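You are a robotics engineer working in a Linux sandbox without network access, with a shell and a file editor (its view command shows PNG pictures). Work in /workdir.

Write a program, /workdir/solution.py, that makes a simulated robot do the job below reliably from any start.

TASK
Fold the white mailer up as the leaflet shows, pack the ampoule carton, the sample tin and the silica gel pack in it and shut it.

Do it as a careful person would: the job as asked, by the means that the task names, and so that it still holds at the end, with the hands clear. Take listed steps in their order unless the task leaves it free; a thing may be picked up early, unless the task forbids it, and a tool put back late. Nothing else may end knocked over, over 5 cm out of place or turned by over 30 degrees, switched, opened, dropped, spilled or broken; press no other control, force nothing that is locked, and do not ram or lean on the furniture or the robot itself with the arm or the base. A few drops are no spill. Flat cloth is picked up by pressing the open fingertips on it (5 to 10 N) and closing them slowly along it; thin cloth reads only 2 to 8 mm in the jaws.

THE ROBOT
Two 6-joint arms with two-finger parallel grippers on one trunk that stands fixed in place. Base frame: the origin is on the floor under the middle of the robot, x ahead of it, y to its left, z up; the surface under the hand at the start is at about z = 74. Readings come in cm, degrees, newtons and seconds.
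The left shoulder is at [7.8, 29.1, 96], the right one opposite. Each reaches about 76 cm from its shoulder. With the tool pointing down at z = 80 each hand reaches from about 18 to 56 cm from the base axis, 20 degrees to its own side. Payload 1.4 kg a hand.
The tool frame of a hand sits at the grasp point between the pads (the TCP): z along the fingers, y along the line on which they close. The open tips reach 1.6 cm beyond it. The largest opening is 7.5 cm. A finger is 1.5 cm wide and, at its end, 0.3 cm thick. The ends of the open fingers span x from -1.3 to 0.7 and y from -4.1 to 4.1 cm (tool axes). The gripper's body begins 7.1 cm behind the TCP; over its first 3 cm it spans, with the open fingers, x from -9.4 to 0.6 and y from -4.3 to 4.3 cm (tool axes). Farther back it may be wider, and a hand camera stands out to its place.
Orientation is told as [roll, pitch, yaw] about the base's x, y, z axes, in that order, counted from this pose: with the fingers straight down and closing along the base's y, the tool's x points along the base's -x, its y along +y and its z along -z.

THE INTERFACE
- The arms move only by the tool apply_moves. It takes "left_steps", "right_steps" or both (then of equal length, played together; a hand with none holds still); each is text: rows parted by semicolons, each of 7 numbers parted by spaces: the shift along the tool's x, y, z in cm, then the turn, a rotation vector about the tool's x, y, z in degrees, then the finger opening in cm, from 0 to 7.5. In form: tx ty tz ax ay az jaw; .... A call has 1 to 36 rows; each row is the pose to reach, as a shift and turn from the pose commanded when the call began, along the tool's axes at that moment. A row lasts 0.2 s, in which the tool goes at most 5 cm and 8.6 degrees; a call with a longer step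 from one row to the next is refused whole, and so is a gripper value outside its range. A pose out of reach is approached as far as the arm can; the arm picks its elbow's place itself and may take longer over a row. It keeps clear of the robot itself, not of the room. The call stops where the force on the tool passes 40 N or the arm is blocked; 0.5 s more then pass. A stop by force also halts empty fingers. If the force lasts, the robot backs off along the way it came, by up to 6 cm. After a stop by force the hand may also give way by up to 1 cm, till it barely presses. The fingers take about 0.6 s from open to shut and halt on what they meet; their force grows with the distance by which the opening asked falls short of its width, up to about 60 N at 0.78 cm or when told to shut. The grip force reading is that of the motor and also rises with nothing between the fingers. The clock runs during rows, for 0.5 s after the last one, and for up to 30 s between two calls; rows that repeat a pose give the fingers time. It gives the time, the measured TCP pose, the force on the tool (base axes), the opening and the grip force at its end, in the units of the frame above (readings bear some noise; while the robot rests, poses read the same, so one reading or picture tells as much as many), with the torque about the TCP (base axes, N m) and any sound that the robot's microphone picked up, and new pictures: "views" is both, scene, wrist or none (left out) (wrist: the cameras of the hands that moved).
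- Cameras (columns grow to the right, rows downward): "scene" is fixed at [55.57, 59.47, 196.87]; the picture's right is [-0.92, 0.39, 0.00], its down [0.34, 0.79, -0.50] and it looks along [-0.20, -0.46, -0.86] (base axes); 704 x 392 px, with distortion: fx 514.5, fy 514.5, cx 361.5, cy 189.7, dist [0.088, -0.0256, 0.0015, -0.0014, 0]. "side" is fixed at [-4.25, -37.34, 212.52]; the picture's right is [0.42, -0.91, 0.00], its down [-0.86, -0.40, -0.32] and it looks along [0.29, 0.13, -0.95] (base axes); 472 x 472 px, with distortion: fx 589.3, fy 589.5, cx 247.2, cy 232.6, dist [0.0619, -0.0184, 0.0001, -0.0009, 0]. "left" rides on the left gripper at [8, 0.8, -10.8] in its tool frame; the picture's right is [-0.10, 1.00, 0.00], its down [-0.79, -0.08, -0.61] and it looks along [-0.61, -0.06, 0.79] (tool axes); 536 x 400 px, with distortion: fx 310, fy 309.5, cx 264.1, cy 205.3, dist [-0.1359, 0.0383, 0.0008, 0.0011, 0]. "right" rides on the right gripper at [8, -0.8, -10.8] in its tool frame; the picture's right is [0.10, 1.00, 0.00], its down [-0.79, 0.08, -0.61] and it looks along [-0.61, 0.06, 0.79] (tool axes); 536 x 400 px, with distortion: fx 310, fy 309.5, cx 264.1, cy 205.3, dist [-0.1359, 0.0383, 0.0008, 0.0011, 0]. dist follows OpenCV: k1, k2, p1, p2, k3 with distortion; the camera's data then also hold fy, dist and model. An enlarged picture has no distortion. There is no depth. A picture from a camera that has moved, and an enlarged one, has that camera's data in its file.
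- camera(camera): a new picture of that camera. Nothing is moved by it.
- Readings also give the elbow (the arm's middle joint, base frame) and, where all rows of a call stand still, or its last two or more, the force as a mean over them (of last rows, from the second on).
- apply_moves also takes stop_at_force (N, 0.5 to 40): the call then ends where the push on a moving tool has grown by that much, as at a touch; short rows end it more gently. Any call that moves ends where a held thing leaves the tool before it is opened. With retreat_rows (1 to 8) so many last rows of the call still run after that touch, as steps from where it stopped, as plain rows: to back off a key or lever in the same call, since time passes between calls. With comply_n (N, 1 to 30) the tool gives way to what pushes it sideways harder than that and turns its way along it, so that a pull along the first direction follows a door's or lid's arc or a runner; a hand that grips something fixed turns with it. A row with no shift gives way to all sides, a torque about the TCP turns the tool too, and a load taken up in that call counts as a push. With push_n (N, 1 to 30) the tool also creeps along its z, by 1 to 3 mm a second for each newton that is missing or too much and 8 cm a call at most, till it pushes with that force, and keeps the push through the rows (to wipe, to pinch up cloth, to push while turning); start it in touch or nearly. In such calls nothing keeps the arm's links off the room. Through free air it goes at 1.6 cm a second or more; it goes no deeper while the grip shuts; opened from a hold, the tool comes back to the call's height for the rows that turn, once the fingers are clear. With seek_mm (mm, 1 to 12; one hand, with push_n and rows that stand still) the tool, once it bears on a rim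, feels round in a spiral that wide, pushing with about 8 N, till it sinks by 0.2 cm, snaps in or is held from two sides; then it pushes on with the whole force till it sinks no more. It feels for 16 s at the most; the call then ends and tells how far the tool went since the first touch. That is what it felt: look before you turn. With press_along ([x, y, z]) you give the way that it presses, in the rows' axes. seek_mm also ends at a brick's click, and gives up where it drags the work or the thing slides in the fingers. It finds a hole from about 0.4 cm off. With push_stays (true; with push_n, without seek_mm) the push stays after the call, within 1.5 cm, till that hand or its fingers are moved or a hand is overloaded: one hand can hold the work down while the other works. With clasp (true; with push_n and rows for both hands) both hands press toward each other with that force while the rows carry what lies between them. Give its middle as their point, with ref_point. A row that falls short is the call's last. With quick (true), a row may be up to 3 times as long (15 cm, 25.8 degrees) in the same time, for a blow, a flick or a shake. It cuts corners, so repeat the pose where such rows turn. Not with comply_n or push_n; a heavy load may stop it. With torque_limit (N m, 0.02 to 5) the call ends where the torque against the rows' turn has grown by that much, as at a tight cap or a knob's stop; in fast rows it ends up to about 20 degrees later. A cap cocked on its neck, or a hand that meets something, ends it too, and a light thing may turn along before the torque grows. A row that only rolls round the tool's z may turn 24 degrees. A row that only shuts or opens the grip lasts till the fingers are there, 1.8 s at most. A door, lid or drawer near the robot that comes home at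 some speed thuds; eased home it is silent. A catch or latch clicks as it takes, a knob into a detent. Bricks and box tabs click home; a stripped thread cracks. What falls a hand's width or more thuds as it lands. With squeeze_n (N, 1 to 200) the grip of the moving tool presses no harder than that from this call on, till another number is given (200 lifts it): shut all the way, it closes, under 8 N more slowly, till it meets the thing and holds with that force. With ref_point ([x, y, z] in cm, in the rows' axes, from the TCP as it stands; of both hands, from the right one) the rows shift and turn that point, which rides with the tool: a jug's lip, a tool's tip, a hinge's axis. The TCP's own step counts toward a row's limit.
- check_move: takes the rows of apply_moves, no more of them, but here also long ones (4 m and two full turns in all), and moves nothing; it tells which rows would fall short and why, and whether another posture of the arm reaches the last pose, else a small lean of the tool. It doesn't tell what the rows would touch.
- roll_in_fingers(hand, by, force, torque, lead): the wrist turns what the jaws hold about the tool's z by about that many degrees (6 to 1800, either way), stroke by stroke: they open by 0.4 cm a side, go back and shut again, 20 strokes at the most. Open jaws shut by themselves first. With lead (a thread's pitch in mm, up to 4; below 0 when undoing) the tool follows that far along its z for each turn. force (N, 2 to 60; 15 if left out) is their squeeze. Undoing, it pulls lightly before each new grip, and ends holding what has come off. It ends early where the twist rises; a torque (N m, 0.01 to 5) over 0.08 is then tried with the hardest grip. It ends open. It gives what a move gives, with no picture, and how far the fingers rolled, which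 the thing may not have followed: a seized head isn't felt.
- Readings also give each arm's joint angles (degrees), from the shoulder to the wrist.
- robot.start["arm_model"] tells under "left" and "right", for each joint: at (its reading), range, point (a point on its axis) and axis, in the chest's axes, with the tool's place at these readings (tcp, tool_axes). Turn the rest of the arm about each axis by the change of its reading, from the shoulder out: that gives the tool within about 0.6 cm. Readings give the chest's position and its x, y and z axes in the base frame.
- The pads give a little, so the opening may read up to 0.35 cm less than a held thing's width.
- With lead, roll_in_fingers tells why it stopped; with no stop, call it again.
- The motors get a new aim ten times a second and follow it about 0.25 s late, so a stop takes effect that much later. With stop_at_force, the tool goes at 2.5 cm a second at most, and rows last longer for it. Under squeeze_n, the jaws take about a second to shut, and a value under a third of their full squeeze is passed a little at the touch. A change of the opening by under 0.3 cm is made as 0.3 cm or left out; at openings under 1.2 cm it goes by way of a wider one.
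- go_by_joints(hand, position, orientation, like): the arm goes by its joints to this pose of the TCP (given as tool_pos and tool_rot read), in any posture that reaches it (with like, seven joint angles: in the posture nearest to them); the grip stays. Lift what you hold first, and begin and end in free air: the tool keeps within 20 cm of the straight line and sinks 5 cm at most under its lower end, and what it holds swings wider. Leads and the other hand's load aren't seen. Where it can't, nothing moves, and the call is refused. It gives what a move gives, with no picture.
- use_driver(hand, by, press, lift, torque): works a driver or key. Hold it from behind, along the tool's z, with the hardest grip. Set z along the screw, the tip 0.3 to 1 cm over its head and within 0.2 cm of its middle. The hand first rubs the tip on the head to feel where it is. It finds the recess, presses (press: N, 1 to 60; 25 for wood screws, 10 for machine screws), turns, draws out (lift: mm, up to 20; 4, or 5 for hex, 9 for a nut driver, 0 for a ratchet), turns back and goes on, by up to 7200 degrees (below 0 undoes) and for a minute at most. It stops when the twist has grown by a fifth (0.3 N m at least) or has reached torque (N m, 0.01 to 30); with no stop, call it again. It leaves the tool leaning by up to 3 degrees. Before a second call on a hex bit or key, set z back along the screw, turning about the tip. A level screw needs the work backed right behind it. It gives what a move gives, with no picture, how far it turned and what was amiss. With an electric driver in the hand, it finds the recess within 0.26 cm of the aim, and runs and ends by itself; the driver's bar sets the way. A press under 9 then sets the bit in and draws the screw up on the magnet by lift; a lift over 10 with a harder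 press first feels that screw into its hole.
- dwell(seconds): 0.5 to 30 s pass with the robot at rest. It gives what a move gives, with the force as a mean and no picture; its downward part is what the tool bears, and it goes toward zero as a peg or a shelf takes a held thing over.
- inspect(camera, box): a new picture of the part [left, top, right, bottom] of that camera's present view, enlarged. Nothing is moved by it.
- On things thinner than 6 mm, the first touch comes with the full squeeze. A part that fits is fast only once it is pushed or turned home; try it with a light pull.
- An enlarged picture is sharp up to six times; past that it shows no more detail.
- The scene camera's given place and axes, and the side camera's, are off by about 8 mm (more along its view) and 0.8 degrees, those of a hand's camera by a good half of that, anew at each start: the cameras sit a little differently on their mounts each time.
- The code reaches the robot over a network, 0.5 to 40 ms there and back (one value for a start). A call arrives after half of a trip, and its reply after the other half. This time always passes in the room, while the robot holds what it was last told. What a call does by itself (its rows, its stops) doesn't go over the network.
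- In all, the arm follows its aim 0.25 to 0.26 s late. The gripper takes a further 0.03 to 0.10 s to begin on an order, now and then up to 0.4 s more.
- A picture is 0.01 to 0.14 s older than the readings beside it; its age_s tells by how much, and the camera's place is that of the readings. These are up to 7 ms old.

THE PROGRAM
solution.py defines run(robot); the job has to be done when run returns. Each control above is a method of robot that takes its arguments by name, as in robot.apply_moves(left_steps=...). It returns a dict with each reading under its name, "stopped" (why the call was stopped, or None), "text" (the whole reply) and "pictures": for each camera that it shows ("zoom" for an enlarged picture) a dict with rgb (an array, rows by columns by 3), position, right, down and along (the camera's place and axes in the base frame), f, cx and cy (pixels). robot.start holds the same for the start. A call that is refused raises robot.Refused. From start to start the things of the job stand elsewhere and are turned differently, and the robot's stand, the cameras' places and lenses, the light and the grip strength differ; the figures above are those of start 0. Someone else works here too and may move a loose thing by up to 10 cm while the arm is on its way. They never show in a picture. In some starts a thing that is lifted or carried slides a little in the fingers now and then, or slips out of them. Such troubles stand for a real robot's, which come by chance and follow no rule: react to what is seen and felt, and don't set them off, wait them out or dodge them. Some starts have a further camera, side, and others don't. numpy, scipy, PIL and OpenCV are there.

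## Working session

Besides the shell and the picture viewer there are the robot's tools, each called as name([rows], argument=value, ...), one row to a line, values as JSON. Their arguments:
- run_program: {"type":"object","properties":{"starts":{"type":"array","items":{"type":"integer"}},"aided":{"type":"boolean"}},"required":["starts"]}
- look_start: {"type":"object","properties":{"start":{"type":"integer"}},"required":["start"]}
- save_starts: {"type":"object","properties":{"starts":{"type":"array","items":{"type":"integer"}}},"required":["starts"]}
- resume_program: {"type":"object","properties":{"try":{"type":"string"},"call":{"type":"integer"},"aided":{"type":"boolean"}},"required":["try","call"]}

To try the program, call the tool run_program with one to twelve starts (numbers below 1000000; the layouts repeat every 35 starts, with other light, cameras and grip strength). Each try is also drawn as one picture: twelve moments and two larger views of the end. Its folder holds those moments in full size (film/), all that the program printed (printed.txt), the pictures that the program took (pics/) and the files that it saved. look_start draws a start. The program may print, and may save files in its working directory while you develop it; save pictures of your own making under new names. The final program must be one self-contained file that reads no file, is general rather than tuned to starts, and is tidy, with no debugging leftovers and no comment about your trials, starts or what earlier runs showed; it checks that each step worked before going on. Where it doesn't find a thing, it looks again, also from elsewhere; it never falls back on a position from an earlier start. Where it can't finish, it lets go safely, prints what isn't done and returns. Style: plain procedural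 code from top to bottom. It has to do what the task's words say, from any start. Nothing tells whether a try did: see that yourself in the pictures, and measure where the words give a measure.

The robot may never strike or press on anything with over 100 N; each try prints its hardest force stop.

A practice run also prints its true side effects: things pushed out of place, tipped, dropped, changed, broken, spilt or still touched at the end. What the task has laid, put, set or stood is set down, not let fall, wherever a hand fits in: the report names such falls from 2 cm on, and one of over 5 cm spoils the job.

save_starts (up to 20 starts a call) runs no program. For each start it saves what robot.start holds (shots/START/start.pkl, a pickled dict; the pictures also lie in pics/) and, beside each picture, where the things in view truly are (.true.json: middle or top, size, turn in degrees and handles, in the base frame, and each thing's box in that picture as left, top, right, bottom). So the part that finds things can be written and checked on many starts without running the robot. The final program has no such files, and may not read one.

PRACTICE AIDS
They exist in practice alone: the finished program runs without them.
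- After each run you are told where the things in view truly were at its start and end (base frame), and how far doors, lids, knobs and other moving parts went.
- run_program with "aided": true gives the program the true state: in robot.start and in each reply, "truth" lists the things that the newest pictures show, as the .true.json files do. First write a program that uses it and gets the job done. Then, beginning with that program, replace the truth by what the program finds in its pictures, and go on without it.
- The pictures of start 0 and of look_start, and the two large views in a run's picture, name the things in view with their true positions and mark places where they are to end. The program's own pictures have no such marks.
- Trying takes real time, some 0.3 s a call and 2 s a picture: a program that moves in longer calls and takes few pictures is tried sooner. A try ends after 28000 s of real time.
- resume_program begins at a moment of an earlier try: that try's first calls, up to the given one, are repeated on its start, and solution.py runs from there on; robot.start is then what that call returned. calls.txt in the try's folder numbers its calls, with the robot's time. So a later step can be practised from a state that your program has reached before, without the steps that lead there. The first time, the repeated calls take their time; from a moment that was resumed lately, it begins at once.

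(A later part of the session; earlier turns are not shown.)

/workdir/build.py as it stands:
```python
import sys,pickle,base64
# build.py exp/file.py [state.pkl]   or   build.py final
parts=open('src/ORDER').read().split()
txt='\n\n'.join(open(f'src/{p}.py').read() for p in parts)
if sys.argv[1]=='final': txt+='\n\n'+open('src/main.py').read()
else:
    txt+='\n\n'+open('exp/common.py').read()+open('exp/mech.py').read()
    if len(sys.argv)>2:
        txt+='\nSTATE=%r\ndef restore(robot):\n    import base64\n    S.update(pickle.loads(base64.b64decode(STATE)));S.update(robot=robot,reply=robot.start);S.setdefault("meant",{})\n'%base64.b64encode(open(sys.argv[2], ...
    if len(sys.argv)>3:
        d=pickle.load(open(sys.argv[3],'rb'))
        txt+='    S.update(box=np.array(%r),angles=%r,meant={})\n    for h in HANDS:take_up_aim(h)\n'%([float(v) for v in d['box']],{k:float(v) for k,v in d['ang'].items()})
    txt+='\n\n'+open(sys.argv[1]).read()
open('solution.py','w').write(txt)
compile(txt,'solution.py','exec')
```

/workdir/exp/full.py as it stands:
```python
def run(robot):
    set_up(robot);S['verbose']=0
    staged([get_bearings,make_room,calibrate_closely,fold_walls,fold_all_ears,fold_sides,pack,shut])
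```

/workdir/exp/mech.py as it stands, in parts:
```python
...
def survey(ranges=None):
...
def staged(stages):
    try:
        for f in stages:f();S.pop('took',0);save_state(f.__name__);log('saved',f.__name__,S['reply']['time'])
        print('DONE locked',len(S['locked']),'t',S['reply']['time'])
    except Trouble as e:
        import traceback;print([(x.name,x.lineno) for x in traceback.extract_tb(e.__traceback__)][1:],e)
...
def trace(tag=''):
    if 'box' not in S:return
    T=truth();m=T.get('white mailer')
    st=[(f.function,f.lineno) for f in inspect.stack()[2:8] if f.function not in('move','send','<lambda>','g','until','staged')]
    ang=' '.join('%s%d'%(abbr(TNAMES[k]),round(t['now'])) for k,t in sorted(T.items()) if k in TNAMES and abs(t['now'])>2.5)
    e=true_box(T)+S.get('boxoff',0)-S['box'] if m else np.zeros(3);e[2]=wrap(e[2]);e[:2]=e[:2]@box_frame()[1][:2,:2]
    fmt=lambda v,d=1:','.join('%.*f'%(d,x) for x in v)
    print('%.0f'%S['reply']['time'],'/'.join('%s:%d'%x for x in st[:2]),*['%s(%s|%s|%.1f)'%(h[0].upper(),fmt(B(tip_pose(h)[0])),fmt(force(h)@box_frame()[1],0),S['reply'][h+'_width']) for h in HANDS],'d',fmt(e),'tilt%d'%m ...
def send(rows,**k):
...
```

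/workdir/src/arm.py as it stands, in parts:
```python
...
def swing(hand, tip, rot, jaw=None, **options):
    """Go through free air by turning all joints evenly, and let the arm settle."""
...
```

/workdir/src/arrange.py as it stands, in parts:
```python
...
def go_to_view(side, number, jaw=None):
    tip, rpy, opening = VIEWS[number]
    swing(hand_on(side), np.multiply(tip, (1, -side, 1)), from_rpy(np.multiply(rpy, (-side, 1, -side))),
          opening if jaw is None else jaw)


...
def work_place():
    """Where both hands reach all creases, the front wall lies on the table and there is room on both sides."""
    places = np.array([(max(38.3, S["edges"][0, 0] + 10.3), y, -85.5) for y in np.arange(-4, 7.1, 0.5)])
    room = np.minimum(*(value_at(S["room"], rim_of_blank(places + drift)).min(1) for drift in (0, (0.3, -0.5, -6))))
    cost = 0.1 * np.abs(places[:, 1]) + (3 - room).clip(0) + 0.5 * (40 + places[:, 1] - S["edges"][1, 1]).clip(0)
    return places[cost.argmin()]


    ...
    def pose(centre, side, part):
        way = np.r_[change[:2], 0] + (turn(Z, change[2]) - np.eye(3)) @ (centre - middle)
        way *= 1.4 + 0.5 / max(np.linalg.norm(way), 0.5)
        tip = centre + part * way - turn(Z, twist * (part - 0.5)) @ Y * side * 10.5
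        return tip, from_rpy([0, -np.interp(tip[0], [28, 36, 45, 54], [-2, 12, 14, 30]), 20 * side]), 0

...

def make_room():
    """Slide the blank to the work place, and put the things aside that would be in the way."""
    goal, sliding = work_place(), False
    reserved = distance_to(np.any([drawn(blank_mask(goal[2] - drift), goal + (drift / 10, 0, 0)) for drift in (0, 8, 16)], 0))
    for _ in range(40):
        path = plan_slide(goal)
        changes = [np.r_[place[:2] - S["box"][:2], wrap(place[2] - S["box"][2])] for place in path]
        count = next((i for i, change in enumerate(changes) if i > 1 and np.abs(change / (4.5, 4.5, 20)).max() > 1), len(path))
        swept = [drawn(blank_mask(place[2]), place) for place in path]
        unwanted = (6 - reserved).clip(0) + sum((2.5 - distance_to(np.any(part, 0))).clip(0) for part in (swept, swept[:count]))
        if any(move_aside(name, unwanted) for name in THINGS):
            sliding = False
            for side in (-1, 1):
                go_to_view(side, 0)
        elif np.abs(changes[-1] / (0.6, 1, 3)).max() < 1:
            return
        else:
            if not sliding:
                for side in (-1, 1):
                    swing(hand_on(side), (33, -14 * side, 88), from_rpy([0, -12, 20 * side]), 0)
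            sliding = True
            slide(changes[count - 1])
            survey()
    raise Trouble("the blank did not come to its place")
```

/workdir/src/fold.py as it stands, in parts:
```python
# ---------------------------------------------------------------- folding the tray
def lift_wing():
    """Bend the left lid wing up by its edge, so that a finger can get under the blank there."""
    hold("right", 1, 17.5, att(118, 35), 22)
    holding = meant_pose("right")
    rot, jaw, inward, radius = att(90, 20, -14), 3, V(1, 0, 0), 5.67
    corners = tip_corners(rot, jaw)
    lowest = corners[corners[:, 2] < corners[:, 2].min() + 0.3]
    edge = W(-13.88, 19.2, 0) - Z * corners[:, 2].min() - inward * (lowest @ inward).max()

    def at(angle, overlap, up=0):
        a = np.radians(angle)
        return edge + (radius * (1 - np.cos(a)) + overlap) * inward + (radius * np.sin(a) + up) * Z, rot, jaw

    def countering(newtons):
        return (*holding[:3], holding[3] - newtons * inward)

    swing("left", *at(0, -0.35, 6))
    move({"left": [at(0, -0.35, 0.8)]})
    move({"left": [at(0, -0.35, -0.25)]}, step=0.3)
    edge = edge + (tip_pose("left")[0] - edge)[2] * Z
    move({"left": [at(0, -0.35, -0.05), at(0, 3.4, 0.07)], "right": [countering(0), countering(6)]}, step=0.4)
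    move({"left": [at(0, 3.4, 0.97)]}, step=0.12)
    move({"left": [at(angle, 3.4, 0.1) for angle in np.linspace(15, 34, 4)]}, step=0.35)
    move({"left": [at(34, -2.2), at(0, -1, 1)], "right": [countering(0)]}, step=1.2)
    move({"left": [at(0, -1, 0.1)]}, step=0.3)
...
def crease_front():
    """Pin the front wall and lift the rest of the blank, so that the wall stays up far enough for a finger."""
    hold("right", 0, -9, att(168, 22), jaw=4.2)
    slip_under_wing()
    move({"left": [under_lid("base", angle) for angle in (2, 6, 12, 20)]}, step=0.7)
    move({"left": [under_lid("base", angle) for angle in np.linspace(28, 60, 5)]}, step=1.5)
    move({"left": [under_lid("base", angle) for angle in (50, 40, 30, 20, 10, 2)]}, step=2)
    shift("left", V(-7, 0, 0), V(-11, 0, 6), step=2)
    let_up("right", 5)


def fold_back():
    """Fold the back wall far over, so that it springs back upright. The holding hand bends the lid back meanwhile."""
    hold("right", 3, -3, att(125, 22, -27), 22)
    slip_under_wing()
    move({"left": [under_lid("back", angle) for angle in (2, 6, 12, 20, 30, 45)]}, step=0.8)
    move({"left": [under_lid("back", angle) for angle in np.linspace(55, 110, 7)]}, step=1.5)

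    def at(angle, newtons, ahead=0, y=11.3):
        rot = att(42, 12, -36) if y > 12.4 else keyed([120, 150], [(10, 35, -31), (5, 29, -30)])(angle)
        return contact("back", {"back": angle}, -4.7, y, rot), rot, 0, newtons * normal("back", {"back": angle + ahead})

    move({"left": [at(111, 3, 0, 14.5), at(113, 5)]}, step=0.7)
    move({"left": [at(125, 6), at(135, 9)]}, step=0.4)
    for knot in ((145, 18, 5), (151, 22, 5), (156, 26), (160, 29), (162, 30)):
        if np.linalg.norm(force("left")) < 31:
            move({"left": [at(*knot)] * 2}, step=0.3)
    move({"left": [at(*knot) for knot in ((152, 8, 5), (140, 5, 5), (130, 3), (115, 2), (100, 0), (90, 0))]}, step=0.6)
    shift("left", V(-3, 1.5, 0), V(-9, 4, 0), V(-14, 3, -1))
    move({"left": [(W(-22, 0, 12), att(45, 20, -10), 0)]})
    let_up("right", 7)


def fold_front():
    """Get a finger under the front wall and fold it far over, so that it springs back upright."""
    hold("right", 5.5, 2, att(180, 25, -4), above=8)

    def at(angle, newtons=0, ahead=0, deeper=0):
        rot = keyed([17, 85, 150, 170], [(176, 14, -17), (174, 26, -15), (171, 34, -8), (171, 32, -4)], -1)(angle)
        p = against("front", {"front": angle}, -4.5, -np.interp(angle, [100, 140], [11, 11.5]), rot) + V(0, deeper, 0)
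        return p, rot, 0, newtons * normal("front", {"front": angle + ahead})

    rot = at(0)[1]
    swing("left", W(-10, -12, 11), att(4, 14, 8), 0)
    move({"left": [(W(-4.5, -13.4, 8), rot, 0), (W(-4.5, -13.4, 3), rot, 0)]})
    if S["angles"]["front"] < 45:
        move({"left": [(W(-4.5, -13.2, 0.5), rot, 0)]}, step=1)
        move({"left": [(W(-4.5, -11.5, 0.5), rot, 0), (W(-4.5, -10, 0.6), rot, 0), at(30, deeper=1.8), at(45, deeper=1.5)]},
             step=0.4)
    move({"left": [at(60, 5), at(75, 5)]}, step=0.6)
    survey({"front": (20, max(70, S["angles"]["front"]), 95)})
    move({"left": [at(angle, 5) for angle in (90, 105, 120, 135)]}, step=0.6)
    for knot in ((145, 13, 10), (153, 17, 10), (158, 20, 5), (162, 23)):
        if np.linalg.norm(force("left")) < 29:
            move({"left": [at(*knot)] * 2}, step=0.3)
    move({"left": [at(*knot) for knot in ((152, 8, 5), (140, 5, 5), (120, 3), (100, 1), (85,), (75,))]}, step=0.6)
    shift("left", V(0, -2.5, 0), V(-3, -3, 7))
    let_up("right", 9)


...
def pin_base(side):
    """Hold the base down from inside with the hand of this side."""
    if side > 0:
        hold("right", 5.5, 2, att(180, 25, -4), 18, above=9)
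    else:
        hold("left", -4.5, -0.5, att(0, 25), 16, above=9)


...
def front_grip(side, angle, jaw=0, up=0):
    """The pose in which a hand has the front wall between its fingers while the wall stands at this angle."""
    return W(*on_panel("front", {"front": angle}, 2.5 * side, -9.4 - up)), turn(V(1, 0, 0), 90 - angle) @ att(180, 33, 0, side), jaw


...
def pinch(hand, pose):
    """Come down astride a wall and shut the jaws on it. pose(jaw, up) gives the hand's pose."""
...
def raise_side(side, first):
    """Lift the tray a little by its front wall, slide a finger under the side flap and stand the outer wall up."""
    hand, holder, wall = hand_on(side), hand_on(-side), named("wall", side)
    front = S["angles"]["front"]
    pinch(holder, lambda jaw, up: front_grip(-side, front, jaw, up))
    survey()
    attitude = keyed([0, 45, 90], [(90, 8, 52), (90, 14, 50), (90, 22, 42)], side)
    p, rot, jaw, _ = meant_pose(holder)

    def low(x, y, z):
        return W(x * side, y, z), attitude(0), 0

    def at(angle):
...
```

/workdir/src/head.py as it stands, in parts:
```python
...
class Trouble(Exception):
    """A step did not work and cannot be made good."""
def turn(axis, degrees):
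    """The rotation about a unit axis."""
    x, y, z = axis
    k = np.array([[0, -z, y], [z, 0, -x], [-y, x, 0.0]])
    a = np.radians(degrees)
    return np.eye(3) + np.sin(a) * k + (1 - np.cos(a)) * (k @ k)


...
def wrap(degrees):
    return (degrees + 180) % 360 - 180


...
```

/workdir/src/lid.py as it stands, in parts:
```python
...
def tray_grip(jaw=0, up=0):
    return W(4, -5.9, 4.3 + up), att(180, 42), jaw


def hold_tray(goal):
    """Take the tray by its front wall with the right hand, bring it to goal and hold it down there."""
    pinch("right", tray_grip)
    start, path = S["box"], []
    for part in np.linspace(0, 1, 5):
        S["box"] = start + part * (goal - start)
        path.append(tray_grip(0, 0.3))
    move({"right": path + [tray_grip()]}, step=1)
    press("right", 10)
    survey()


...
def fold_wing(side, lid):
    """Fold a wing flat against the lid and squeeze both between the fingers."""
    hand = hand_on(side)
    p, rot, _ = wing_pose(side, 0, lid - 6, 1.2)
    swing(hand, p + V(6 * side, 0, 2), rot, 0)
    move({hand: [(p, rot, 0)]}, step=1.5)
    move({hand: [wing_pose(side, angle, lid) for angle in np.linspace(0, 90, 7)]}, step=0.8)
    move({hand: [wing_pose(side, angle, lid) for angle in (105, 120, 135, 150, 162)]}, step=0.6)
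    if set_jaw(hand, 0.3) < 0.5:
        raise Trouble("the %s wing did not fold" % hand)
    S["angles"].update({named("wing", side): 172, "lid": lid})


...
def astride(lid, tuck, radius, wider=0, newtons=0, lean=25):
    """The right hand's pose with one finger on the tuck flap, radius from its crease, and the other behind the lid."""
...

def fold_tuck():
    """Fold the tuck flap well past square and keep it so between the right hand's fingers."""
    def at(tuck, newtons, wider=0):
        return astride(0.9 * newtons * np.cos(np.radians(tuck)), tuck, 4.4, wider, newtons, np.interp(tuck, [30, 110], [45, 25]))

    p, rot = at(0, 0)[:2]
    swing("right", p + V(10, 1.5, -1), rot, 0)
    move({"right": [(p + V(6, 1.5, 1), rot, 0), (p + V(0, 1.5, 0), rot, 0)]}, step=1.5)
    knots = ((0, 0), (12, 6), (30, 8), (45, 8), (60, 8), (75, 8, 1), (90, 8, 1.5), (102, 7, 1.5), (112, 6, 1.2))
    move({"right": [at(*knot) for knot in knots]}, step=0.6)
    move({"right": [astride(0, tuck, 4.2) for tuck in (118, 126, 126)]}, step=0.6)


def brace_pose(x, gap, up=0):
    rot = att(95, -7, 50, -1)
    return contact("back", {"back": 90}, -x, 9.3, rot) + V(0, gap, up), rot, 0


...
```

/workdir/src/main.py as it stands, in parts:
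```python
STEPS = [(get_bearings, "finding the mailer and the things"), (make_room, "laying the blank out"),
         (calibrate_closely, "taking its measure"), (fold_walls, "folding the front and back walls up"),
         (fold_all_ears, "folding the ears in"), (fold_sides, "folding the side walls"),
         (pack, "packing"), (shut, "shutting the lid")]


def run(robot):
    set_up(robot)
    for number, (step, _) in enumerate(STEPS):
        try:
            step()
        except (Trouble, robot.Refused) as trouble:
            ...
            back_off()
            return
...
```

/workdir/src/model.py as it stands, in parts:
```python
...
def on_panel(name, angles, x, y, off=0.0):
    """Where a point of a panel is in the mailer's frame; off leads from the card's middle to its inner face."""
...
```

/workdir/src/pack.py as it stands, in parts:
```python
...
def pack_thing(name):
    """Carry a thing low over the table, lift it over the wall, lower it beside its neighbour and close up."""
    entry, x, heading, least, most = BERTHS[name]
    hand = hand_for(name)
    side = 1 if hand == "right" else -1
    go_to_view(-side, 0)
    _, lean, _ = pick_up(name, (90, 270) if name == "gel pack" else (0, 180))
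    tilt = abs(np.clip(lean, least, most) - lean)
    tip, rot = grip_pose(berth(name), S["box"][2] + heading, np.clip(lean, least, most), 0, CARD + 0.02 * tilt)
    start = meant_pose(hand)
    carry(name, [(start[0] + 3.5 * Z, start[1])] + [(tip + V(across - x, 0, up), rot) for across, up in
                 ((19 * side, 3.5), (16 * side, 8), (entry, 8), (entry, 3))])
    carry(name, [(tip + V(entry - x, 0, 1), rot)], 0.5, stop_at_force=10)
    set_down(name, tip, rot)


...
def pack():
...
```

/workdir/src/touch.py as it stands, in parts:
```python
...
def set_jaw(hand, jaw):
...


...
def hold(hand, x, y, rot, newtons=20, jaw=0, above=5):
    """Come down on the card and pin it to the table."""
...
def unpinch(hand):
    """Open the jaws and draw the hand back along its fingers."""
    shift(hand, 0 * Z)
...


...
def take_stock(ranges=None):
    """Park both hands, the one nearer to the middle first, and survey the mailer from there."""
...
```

```bash
cd /workdir && python3 - <<'E'
import re
s=open('src/lid.py').read()
a=s.index('def fold_tuck');b=s.index('def brace_pose')
s=s[:a]+'''def crease_tuck():
    """Take the tuck flap between the right hand's fingers and bend it forward, so that it can be pushed from above."""
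    def at(angle, jaw=0, up=0, newtons=0):
        rot = turn(V(1, 0, 0), angle) @ att(180, 40)
        return W(*on_panel("tuck", {"back": 90, "tuck": angle}, 1, 25.5)) - up * rot[:, 2], rot, jaw, V(0, newtons, 0)

    first = min(S["angles"]["tuck"], 50)
    move({"right": [(at(0)[0] + V(13, -2, 5), at(0)[1], 5), at(first, 5, 7), at(first, 5)]}, step=1.5)
    move({"right": [at(first)] * 3})
    if not 0.1 < S["reply"]["right_width"] < 0.7:
        raise Trouble("the right hand did not get hold of the tuck flap")
    move({"right": [at(angle, 0, 0, 5) for angle in np.linspace(first, 78, 7)[1:]] + [at(78, 0, 0, 5)]}, step=0.6)
    move({"right": [at(55), at(35), at(35, 3.5), at(35, 3.5, 7)]}, step=1.2)


def fold_tuck():
    """Fold the tuck flap well past square and keep it so between the right hand's fingers."""
    def at(tuck, newtons, wider=0):
        return astride(0.9 * newtons * np.cos(np.radians(tuck)), tuck, 4.4, wider, newtons, np.interp(tuck, [30, 110], [45, 25]))

    p, rot = at(20, 0)[:2]
    move({"right": [(p + V(4, 0, 4), rot, 0), (p, rot, 0)]}, step=1.5)
    knots = ((33, 0), (48, 6), (60, 7), (75, 7, 1), (90, 7, 1.5), (102, 7, 1.5), (112, 6, 1.2))
    move({"right": [at(*knot) for knot in knots]}, step=0.6)
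    move({"right": [astride(0, tuck, 4.2) for tuck in (118, 126, 126)]}, step=0.6)


'''+s[b:]
s=s.replace('''    fold_tuck()
    survey({"tuck"''','''    crease_tuck()
    fold_tuck()
    survey({"tuck"''')
open('src/lid.py','w').write(s)
E
cat >> exp/mech.py <<'E'
real_move=move
def move(paths,**k):
    if not S.get('slow') or 'stop_at_force' in k or 'push_n' in k:return real_move(paths,**k)
    for i in range(max(map(len,paths.values()))):real_move({h:[p[min(i,len(p)-1)]] for h,p in paths.items()},**k)
    return True
E
sed -i "s/,S\['reply'\]\[h+'_width'\]) for h in HANDS\],'d'/,S['reply'][h+'_width'],S['reply'][h+'_finger_force']) for h in HANDS],'d'/; s/'%s(%s|%s|%.1f)'/'%s(%s|%s|%.1f,%.0f)'/" exp/mech.py
cat > exp/r2.py <<'E'
def run(robot):
    restore(robot);S['jaw']['left']=0;S['slow']=1;S['angles']['tuck']=0
    def f():
        crease_tuck();fold_tuck();survey({"tuck": (20, 121, 135)})
    staged([f])
E
python3 build.py exp/r2.py runs/103_start105/pack.pkl runs/103_start105/snap51.pkl
```

```text
(no output)
```

resume_program(try="103_start105", call=539, aided=true)

```text
start 105: the program ran to its end; ended at 882 s after 34 calls; force stops 0; side effects: sp box lid is still touched; sp box flap is still touched; sp box left dust is still touched; picture: runs/107_start105/film.png
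truly, at the start (base frame, cm): white mailer middle [37.6, 0.4, 74.1], turned -152.0 degrees; ampoule carton middle [34.7, 27.9, 74.8], turned -133.0 degrees; white mailer inside top [37.8, 0.0, 74.3], turned -152.0 degrees; sample tin middle [55.9, 26.4, 74.8], turned 60.0 degrees; silica gel pack middle [29.2, -33.9, 74.8], turned 155.0 degrees; white mailer right back ear middle [31.5, -13.0, 74.1], turned to 0.0 degrees (shut 90.0, open 0.0); white mailer right outer wall middle [26.5, -5.5, 74.1], turned to -0.0 degrees (shut 90.0, open 0.0); white mailer back wall middle [41.9, -7.7, 74.1], turned to -0.0 degrees (shut 90.0, open 0.0); white mailer right wall top middle [23.3, -7.1, 74.1], turned to -0.0 degrees (shut 90.0, open 0.0); white mailer right lid wing middle [36.7, -20.7, 74.1], turned to 0.0 degrees (shut 90.0, open 0.0); white mailer right inner wall middle [20.2, -8.8, 74.1], turned to -0.0 degrees (shut 90.0, open 0.0); white mailer lid middle [46.1, -15.7, 74.1], turned to -0.0 degrees (shut 90.0, open 0.0); white mailer right front ear middle [23.2, 3.0, 74.1], turned to -0.0 degrees (shut 90.0, open 0.0); white mailer front wall middle [33.4, 8.5, 74.1], turned to 0.0 degrees (shut 90.0, open 0.0); white mailer left front ear middle [43.7, 13.8, 74.1], turned to -0.0 degrees (shut 90.0, open 0.0); white mailer left back ear middle [52.1, -2.2, 74.1], turned to 0.0 degrees (shut 90.0, open 0.0)
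truly, at the end (base frame, cm): white mailer middle [36.2, -1.0, 74.1], turned -90.0 degrees; ampoule carton middle [35.7, -1.6, 75.1], turned 180.0 degrees; white mailer inside top [36.6, -1.0, 74.3], turned -90.0 degrees; sample tin middle [36.3, 3.5, 75.1], turned -32.0 degrees; silica gel pack middle [36.0, -5.7, 75.1], turned 178.0 degrees; white mailer left lid wing middle [41.4, 4.8, 86.4], turned to 172.0 degrees (shut 90.0, open 0.0); white mailer tuck flap middle [39.0, -1.0, 90.5], turned to 119.7 degrees (shut 90.0, open 0.0); white mailer lid middle [41.7, -1.0, 86.4], turned to 2.2 degrees (shut 90.0, open 0.0); white mailer right lid wing middle [39.2, -9.2, 86.3], turned to 91.1 degrees (shut 90.0, open 0.0); white mailer left wall top middle [36.3, 8.0, 80.7], turned to 82.7 degrees (shut 90.0, open 0.0); white mailer left inner wall middle [36.3, 7.7, 77.5], turned to 96.7 degrees (shut 90.0, open 0.0); white mailer left outer wall middle [36.3, 8.4, 77.4], turned to 89.6 degrees (shut 90.0, open 0.0); white mailer back wall middle [42.0, -1.0, 77.4], turned to 90.6 degrees (shut 90.0, open 0.0); white mailer left front ear middle [33.0, 8.1, 77.3], turned to 89.5 degrees (shut 90.0, open 0.0); white mailer right wall top middle [36.1, -10.0, 80.7], turned to 79.9 degrees (shut 90.0, open 0.0); white mailer right inner wall middle [36.1, -9.6, 77.6], turned to 99.4 degrees (shut 90.0, open 0.0)
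truly, parts that move: white mailer right back ear turns from 90 (shut) to 0 (open) degrees: 0 at the start, 0 to 0 on the way, 0 at the end; white mailer right outer wall turns from 90 (shut) to 0 (open) degrees: -0 at the start, -0 to -0 on the way, -0 at the end; white mailer back wall turns from 90 (shut) to 0 (open) degrees: -0 at the start, -0 to 90.8 on the way, 90.6 at the end; white mailer right wall top turns from 90 (shut) to 0 (open) degrees: -0 at the start, -0 to 79.9 on the way, 79.9 at the end; white mailer right lid wing turns from 90 (shut) to 0 (open) degrees: 0 at the start, 0 to 91.2 on the way, 91.1 at the end; white mailer right inner wall turns from 90 (shut) to 0 (open) degrees: -0 at the start, -0 to 99.4 on the way, 99.4 at the end; white mailer lid turns from 90 (shut) to 0 (open) degrees: -0 at the start, -0 to 3.9 on the way, 2.2 at the end; white mailer right front ear turns from 90 (shut) to 0 (open) degrees: -0 at the start, -0 to -0 on the way, -0 at the end
DONE locked 10 t 881.9
```

```bash
cd /workdir && cat runs/107_start105/trace.txt | sed -E 's/ (b|f)e[LR][-0-9]+//g; s/ [OTI][LR][-0-9]+//g'; cat runs/107_start105/detail.txt
```

```text
849 crease_tuck:1893/f:2139 L(-5.4,5.7,11.5|-0,-0,2|0.6,25) R(14.0,3.8,24.8|0,-1,-1|5.0,0) d 0.0,0.0,0.0  B91 F90 WL172 WR91 
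851 crease_tuck:1893/f:2139 L(-5.4,5.7,11.5|-1,1,-0|0.6,25) R(5.4,5.8,25.1|1,-2,-1|5.0,0) d 0.0,0.0,0.0  B91 F90 WL172 WR91 
852 crease_tuck:1893/f:2139 L(-5.4,5.7,11.5|-0,-0,0|0.6,25) R(1.0,5.7,19.9|0,1,0|5.0,0) d 0.0,0.0,0.0  B91 F90 WL172 WR91 
854 crease_tuck:1894/f:2139 L(-5.4,5.7,11.5|1,1,-0|0.6,25) R(1.0,5.6,19.7|1,-2,-0|0.2,60) d 0.0,0.0,0.0  B91 F90 WL172 WR91 
854 crease_tuck:1894/f:2139 L(-5.4,5.7,11.5|-1,0,0|0.6,25) R(1.0,5.6,19.7|1,-2,1|0.2,60) d 0.0,0.0,0.0  B91 F90 WL172 WR91 
855 crease_tuck:1894/f:2139 L(-5.4,5.7,11.5|-0,-1,-0|0.6,25) R(1.0,5.6,19.7|1,-1,0|0.2,60) d 0.0,0.0,0.0  B91 F90 WL172 WR91 
856 crease_tuck:1897/f:2139 L(-5.5,5.8,11.5|-2,2,-1|0.6,25) R(1.2,5.6,19.7|1,-0,2|0.2,60) d -0.0,0.1,0.2  B91 F90 WL172 WR91 t12 
858 crease_tuck:1897/f:2139 L(-5.4,5.9,11.5|-1,1,-0|0.6,25) R(1.2,5.3,19.5|-1,-0,1|0.2,60) d -0.0,0.3,0.7  B91 WL172 WR91 t24 
859 crease_tuck:1897/f:2139 L(-5.5,5.9,11.5|-1,0,0|0.6,25) R(1.2,5.0,19.3|-0,-0,-0|0.2,60) d -0.0,0.3,0.0  B91 WL172 WR91 t36 
860 crease_tuck:1897/f:2139 L(-5.4,5.9,11.5|-1,1,-0|0.6,25) R(1.2,4.7,19.0|1,-3,0|0.2,59) d -0.0,0.3,0.0  B91 WL172 WR91 t49 
861 crease_tuck:1897/f:2139 L(-5.4,6.0,11.5|-1,1,0|0.6,26) R(1.2,4.5,18.6|2,-3,3|0.2,61) d -0.0,0.4,0.0  B91 WL172 WR91 t62 
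862 crease_tuck:1897/f:2139 L(-5.5,6.0,11.5|0,1,-0|0.6,25) R(1.2,4.3,18.2|-1,0,1|0.2,60) d -0.1,0.4,0.0  B91 WL172 WR91 t75 
863 crease_tuck:1897/f:2139 L(-5.5,6.0,11.5|0,-0,0|0.6,25) R(1.2,4.3,18.2|-0,-1,2|0.2,60) d -0.1,0.4,0.0  B91 WL172 WR91 t75 
864 crease_tuck:1898/f:2139 L(-5.5,6.0,11.5|-1,1,-0|0.6,26) R(1.2,4.6,18.9|1,-2,0|0.2,60) d -0.0,0.4,0.0  B91 WL172 WR91 t53 
866 crease_tuck:1898/f:2139 L(-5.5,6.0,11.5|0,0,0|0.6,25) R(1.2,4.9,19.3|1,-1,0|0.2,60) d -0.0,0.3,0.0  B91 WL172 WR91 t33 
867 crease_tuck:1898/f:2139 L(-5.5,5.9,11.5|-1,1,1|0.6,25) R(1.1,4.9,19.4|0,0,-0|3.5,0) d -0.0,0.3,0.0  B91 WL172 WR91 t33 
869 crease_tuck:1898/f:2139 L(-5.5,5.9,11.5|-0,1,0|0.6,26) R(5.5,1.9,23.7|-1,2,0|3.5,0) d -0.0,0.3,0.0  B91 F90 WL172 WR91 t33 
870 fold_tuck:1907/f:2139 L(-5.5,5.9,11.5|-0,1,0|0.6,26) R(5.0,5.6,26.3|0,-2,-1|0.0,46) d -0.0,0.2,0.0  B91 F90 WL172 WR91 t33 
872 fold_tuck:1907/f:2139 L(-5.5,5.9,11.5|-0,0,-1|0.6,25) R(1.1,5.6,22.5|0,1,1|0.0,46) d -0.0,0.2,0.0  B91 F90 WL172 WR91 t33 
873 fold_tuck:1909/f:2139 L(-5.5,5.9,11.5|-1,-0,0|0.6,26) R(1.1,5.0,21.9|-1,2,-0|2.0,0) d -0.0,0.2,0.0  B91 F90 WL172 WR91 t33 
874 fold_tuck:1909/f:2139 L(-5.4,5.7,11.5|-1,-0,0|0.6,26) R(1.1,3.0,20.7|-1,4,3|3.2,0) d -0.0,0.1,-0.7  B91 F90 WL172 WR91 t59 
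875 fold_tuck:1909/f:2139 L(-5.4,5.7,11.5|0,-1,1|0.6,25) R(1.1,2.8,20.2|-1,1,3|3.8,0) d -0.0,0.1,-1.2  B91 F90 WL172 l3 WR91 t65 
876 fold_tuck:1909/f:2139 L(-5.5,5.7,11.5|-0,-0,-0|0.6,26) R(1.2,3.0,19.2|1,-2,3|5.3,0) d -0.0,0.1,-1.2  B91 WL172 l4 WR91 t75 
877 fold_tuck:1909/f:2139 L(-5.4,5.7,11.5|0,1,1|0.6,25) R(1.4,3.4,18.1|1,-4,2|6.0,1) d -0.0,0.2,-0.7  B91 WL172 l4 WR91 t87 
878 fold_tuck:1909/f:2139 L(-5.4,5.8,11.5|1,2,1|0.6,25) R(1.4,3.9,17.3|3,-3,3|6.0,1) d 0.1,0.3,0.5  B91 WL172 l3 WR91 t99 
879 fold_tuck:1909/f:2139 L(-5.4,5.8,11.5|0,1,0|0.6,26) R(1.4,4.2,16.6|2,-5,1|5.7,1) d 0.1,0.3,0.7  B91 WL172 WR91 t108 
880 fold_tuck:1910/f:2139 L(-5.4,5.9,11.5|-0,0,-0|0.6,25) R(1.2,3.9,16.5|-0,3,3|4.1,2) d 0.2,0.4,1.4  B91 WL172 WR91 t115 
881 fold_tuck:1910/f:2139 L(-5.4,5.8,11.5|1,1,-1|0.6,26) R(1.2,4.1,16.2|1,-1,4|3.8,0) d 0.2,0.4,1.4  B91 WL172 WR91 t120 
882 fold_tuck:1910/f:2139 L(-5.4,5.8,11.5|-1,-0,0|0.6,25) R(1.2,4.1,16.2|2,-0,4|3.8,0) d 0.2,0.4,1.4  B91 WL172 WR91 t120 
47 f/run t882 [ 35.3  -1.4 -90.8] 217/247 t119  [0.07 0.08 0.26] {'WL': 172, 't': 120, 'l': 2, 'WR': 91, 'TL': 83, 'beL': 90, 'IL': 97, 'OL': 90, 'B': 91, 'feL': 90, 'TR': 80, 'IR': 99} 0
saved f 881.9
```

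```bash
cd /workdir && python3 - <<'E'
def sub(path,*pairs):
    s=open(path).read()
    for a,b in zip(pairs[::2],pairs[1::2]):
        assert s.count(a)==1,(path,a,s.count(a));s=s.replace(a,b)
    open(path,'w').write(s)
open('tools/sub.py','w').write('''def sub(path,*pairs):
    s=open(path).read()
    for a,b in zip(pairs[::2],pairs[1::2]):
        assert s.count(a)==1,(path,a,s.count(a));s=s.replace(a,b)
    open(path,'w').write(s)
''')
sub('src/arrange.py','''def make_room():
    """Slide the blank to the work place, and put the things aside that would be in the way."""
    goal, sliding = work_place(), False
''','''def make_room(goal):
    """Slide the blank to goal, and put the things aside that would be in the way."""
    sliding = False
''','''    raise Trouble("the blank did not come to its place")
''','''    raise Trouble("the blank did not come to its place")


def lay_out():
    S["work"] = work_place()
    make_room(S["work"])
''')
sub('src/fold.py','''# ---------------------------------------------------------------- folding the tray
''','''# ---------------------------------------------------------------- folding the tray
def drag(goal, pose):
    """Take the mailer by its front wall with the right hand and bring it to goal."""
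    pinch("right", pose)
    change, path = goal - S["box"], []
    change[2] = wrap(change[2])
    for _ in range(5):
        path.append(pose(0, 0.3))
        S["box"] = S["box"] + change / 5
    move({"right": path + [pose(0, 0.3), pose(0, 0)]}, step=1)


def bring(x, heading, slack):
    """Bring the mailer back before the robot if it has drifted or been moved by more than slack."""
    goal = np.array([x, S["work"][1], heading])
    if np.abs(wrap(S["box"] - goal) / (1, 1.5, 3.5)).max() > slack:
        if S["angles"]["front"] < 60:
            make_room(goal)
        else:
            drag(goal, lambda jaw, up: front_grip(1, S["angles"]["front"], jaw, up))
            unpinch("right")
        take_stock()


''',
'''    hold("right", 1, 17.5, att(118, 35), 22)
''','''    bring(S["work"][0], -85.5, 1.5)
    hold("right", 1, 17.5, att(118, 35), 22)
''',
'''    hold("right", 0, -9, att(168, 22), jaw=4.2)
''','''    bring(S["work"][0], -87, 1.8)
    hold("right", 0, -9, att(168, 22), jaw=4.2)
''',
'''    hold("right", 3, -3, att(125, 22, -27), 22)
''','''    bring(38.5, -89, 1.5)
    hold("right", 3, -3, att(125, 22, -27), 22)
''',
'''    hold("right", 5.5, 2, att(180, 25, -4), above=8)

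''','''    bring(39, -92, 2.5)
    hold("right", 5.5, 2, att(180, 25, -4), above=8)

''',
'''    """Hold the base down from inside with the hand of this side."""
''','''    """Hold the base down from inside with the hand of this side."""
    bring(38.5, -90, 1)
''',
'''    front = S["angles"]["front"]
    pinch(holder''','''    bring(38.5, -90, 1.3)
    front = S["angles"]["front"]
    pinch(holder''')
sub('src/lid.py','''    pinch("right", tray_grip)
    start, path = S["box"], []
    for part in np.linspace(0, 1, 5):
        S["box"] = start + part * (goal - start)
        path.append(tray_grip(0, 0.3))
    move({"right": path + [tray_grip()]}, step=1)
''','''    drag(goal, tray_grip)
''','set_jaw(hand, 0.3) < 0.5','set_jaw(hand, 0 if side < 0 else 0.3) < 0.45',
'''    crease_tuck()
    fold_tuck()''','''    if S["angles"]["tuck"] < 28:
        crease_tuck()
    fold_tuck()''',
'''    move({"right": [(at(0)[0] + V(13, -2, 5), at(0)[1], 5), at(first, 5, 7), at(first, 5)]}, step=1.5)
''','''    first = S["angles"]["tuck"]
    move({"right": [at(first, 5, 7), at(first, 5)]}, step=1.5)
''','''    first = min(S["angles"]["tuck"], 50)
''','','''    if S["angles"]["tuck"] < 28:
''','''    move({"right": [(W(14, 3.9, 24.5), att(180, 40), 5)]})
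    if S["angles"]["tuck"] < 28:
''')
sub('src/pack.py','''    go_to_view(-side, 0)
    _, lean''','''    bring(38.5, -90, 2)
    go_to_view(-side, 0)
    _, lean''')
sub('src/main.py','(make_room, ','(lay_out, ')
sub('exp/full.py','make_room','lay_out')
E
grep -n "sub\b" /dev/null; python3 build.py exp/full.py; cat tools/reach.py | head -30
```

```text
exec(open('/workdir/tools/starts.py').read())
import collections
Q={};M=collections.defaultdict(float);_solve=solve
def solve(hand,tip,rot,q,rounds=30):
    q,m=_solve(hand,tip,rot,q,rounds);f=sys._getframe(1);names=[]
    while f and len(names)<3:
        if f.f_code.co_name not in('move','swing','shift','<listcomp>','<lambda>','until','set_jaw','press','let_up'):names.append(f.f_code.co_name+':%d'%f.f_lineno*(not names))
        f=f.f_back
    Q['last']=(hand,q,m,'/'.join(n for n in names[:2]))
    if sys._getframe(1).f_code.co_name=='move':M[Q['last'][3]+hand[0]]=max(M[Q['last'][3]+hand[0]],m);Q[hand]=q;return q,0
    if m<.05:Q[hand]=q
    return q,m
_swing=swing
def swing(hand,tip,rot,jaw=None,**k):
    try:_swing(hand,tip,rot,jaw)
    except Trouble:pass
    h,q,m,who=Q['last'];Q[hand]=q;S['aim'][hand]=chain(hand,q)[:2];S['meant'].pop(hand,None);M[who+hand[0]]=max(M[who+hand[0]],m)
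def read_joints(hand): return Q[hand]
def send(rows,**k):
    for h,p in rows.items():S['aim'][h],S['jaw'][h]=p[-1][:2],p[-1][2];S['meant'].pop(h,None)
    return True
def tip_pose(h): return meant_pose(h)[:2]
def force(h): return np.array([0,0,18.])
def survey(ranges=None): S['angles'].update({k:v[1] for k,v in (ranges or {}).items()})
def until(done,step,ranges,what,tries=3): step();take_stock(ranges)
class Rep(dict):
    def __missing__(s,k): return .6 if 'width' in k else 0
def begin(box):
    Q.update({h:np.array([0,40,80,40,90,0.]) for h in HANDS});load_start(0)
    for h in HANDS:Q[h]=np.array(S['reply'][h+'_joint angles'])[JOINTS]
```

```bash
cd /workdir && python3 - <<'E'
exec(open('tools/sub.py').read())
sub('src/lid.py','''    move({"right": [(W(14, 3.9, 24.5), att(180, 40), 5)]})
''','''    swing("right", W(13, 6, 22.5), att(180, 40), 5)
''','0.3) < 0.45','0.3) < 0.4')
E
python3 build.py exp/full.py
```

```text
(no output)
```

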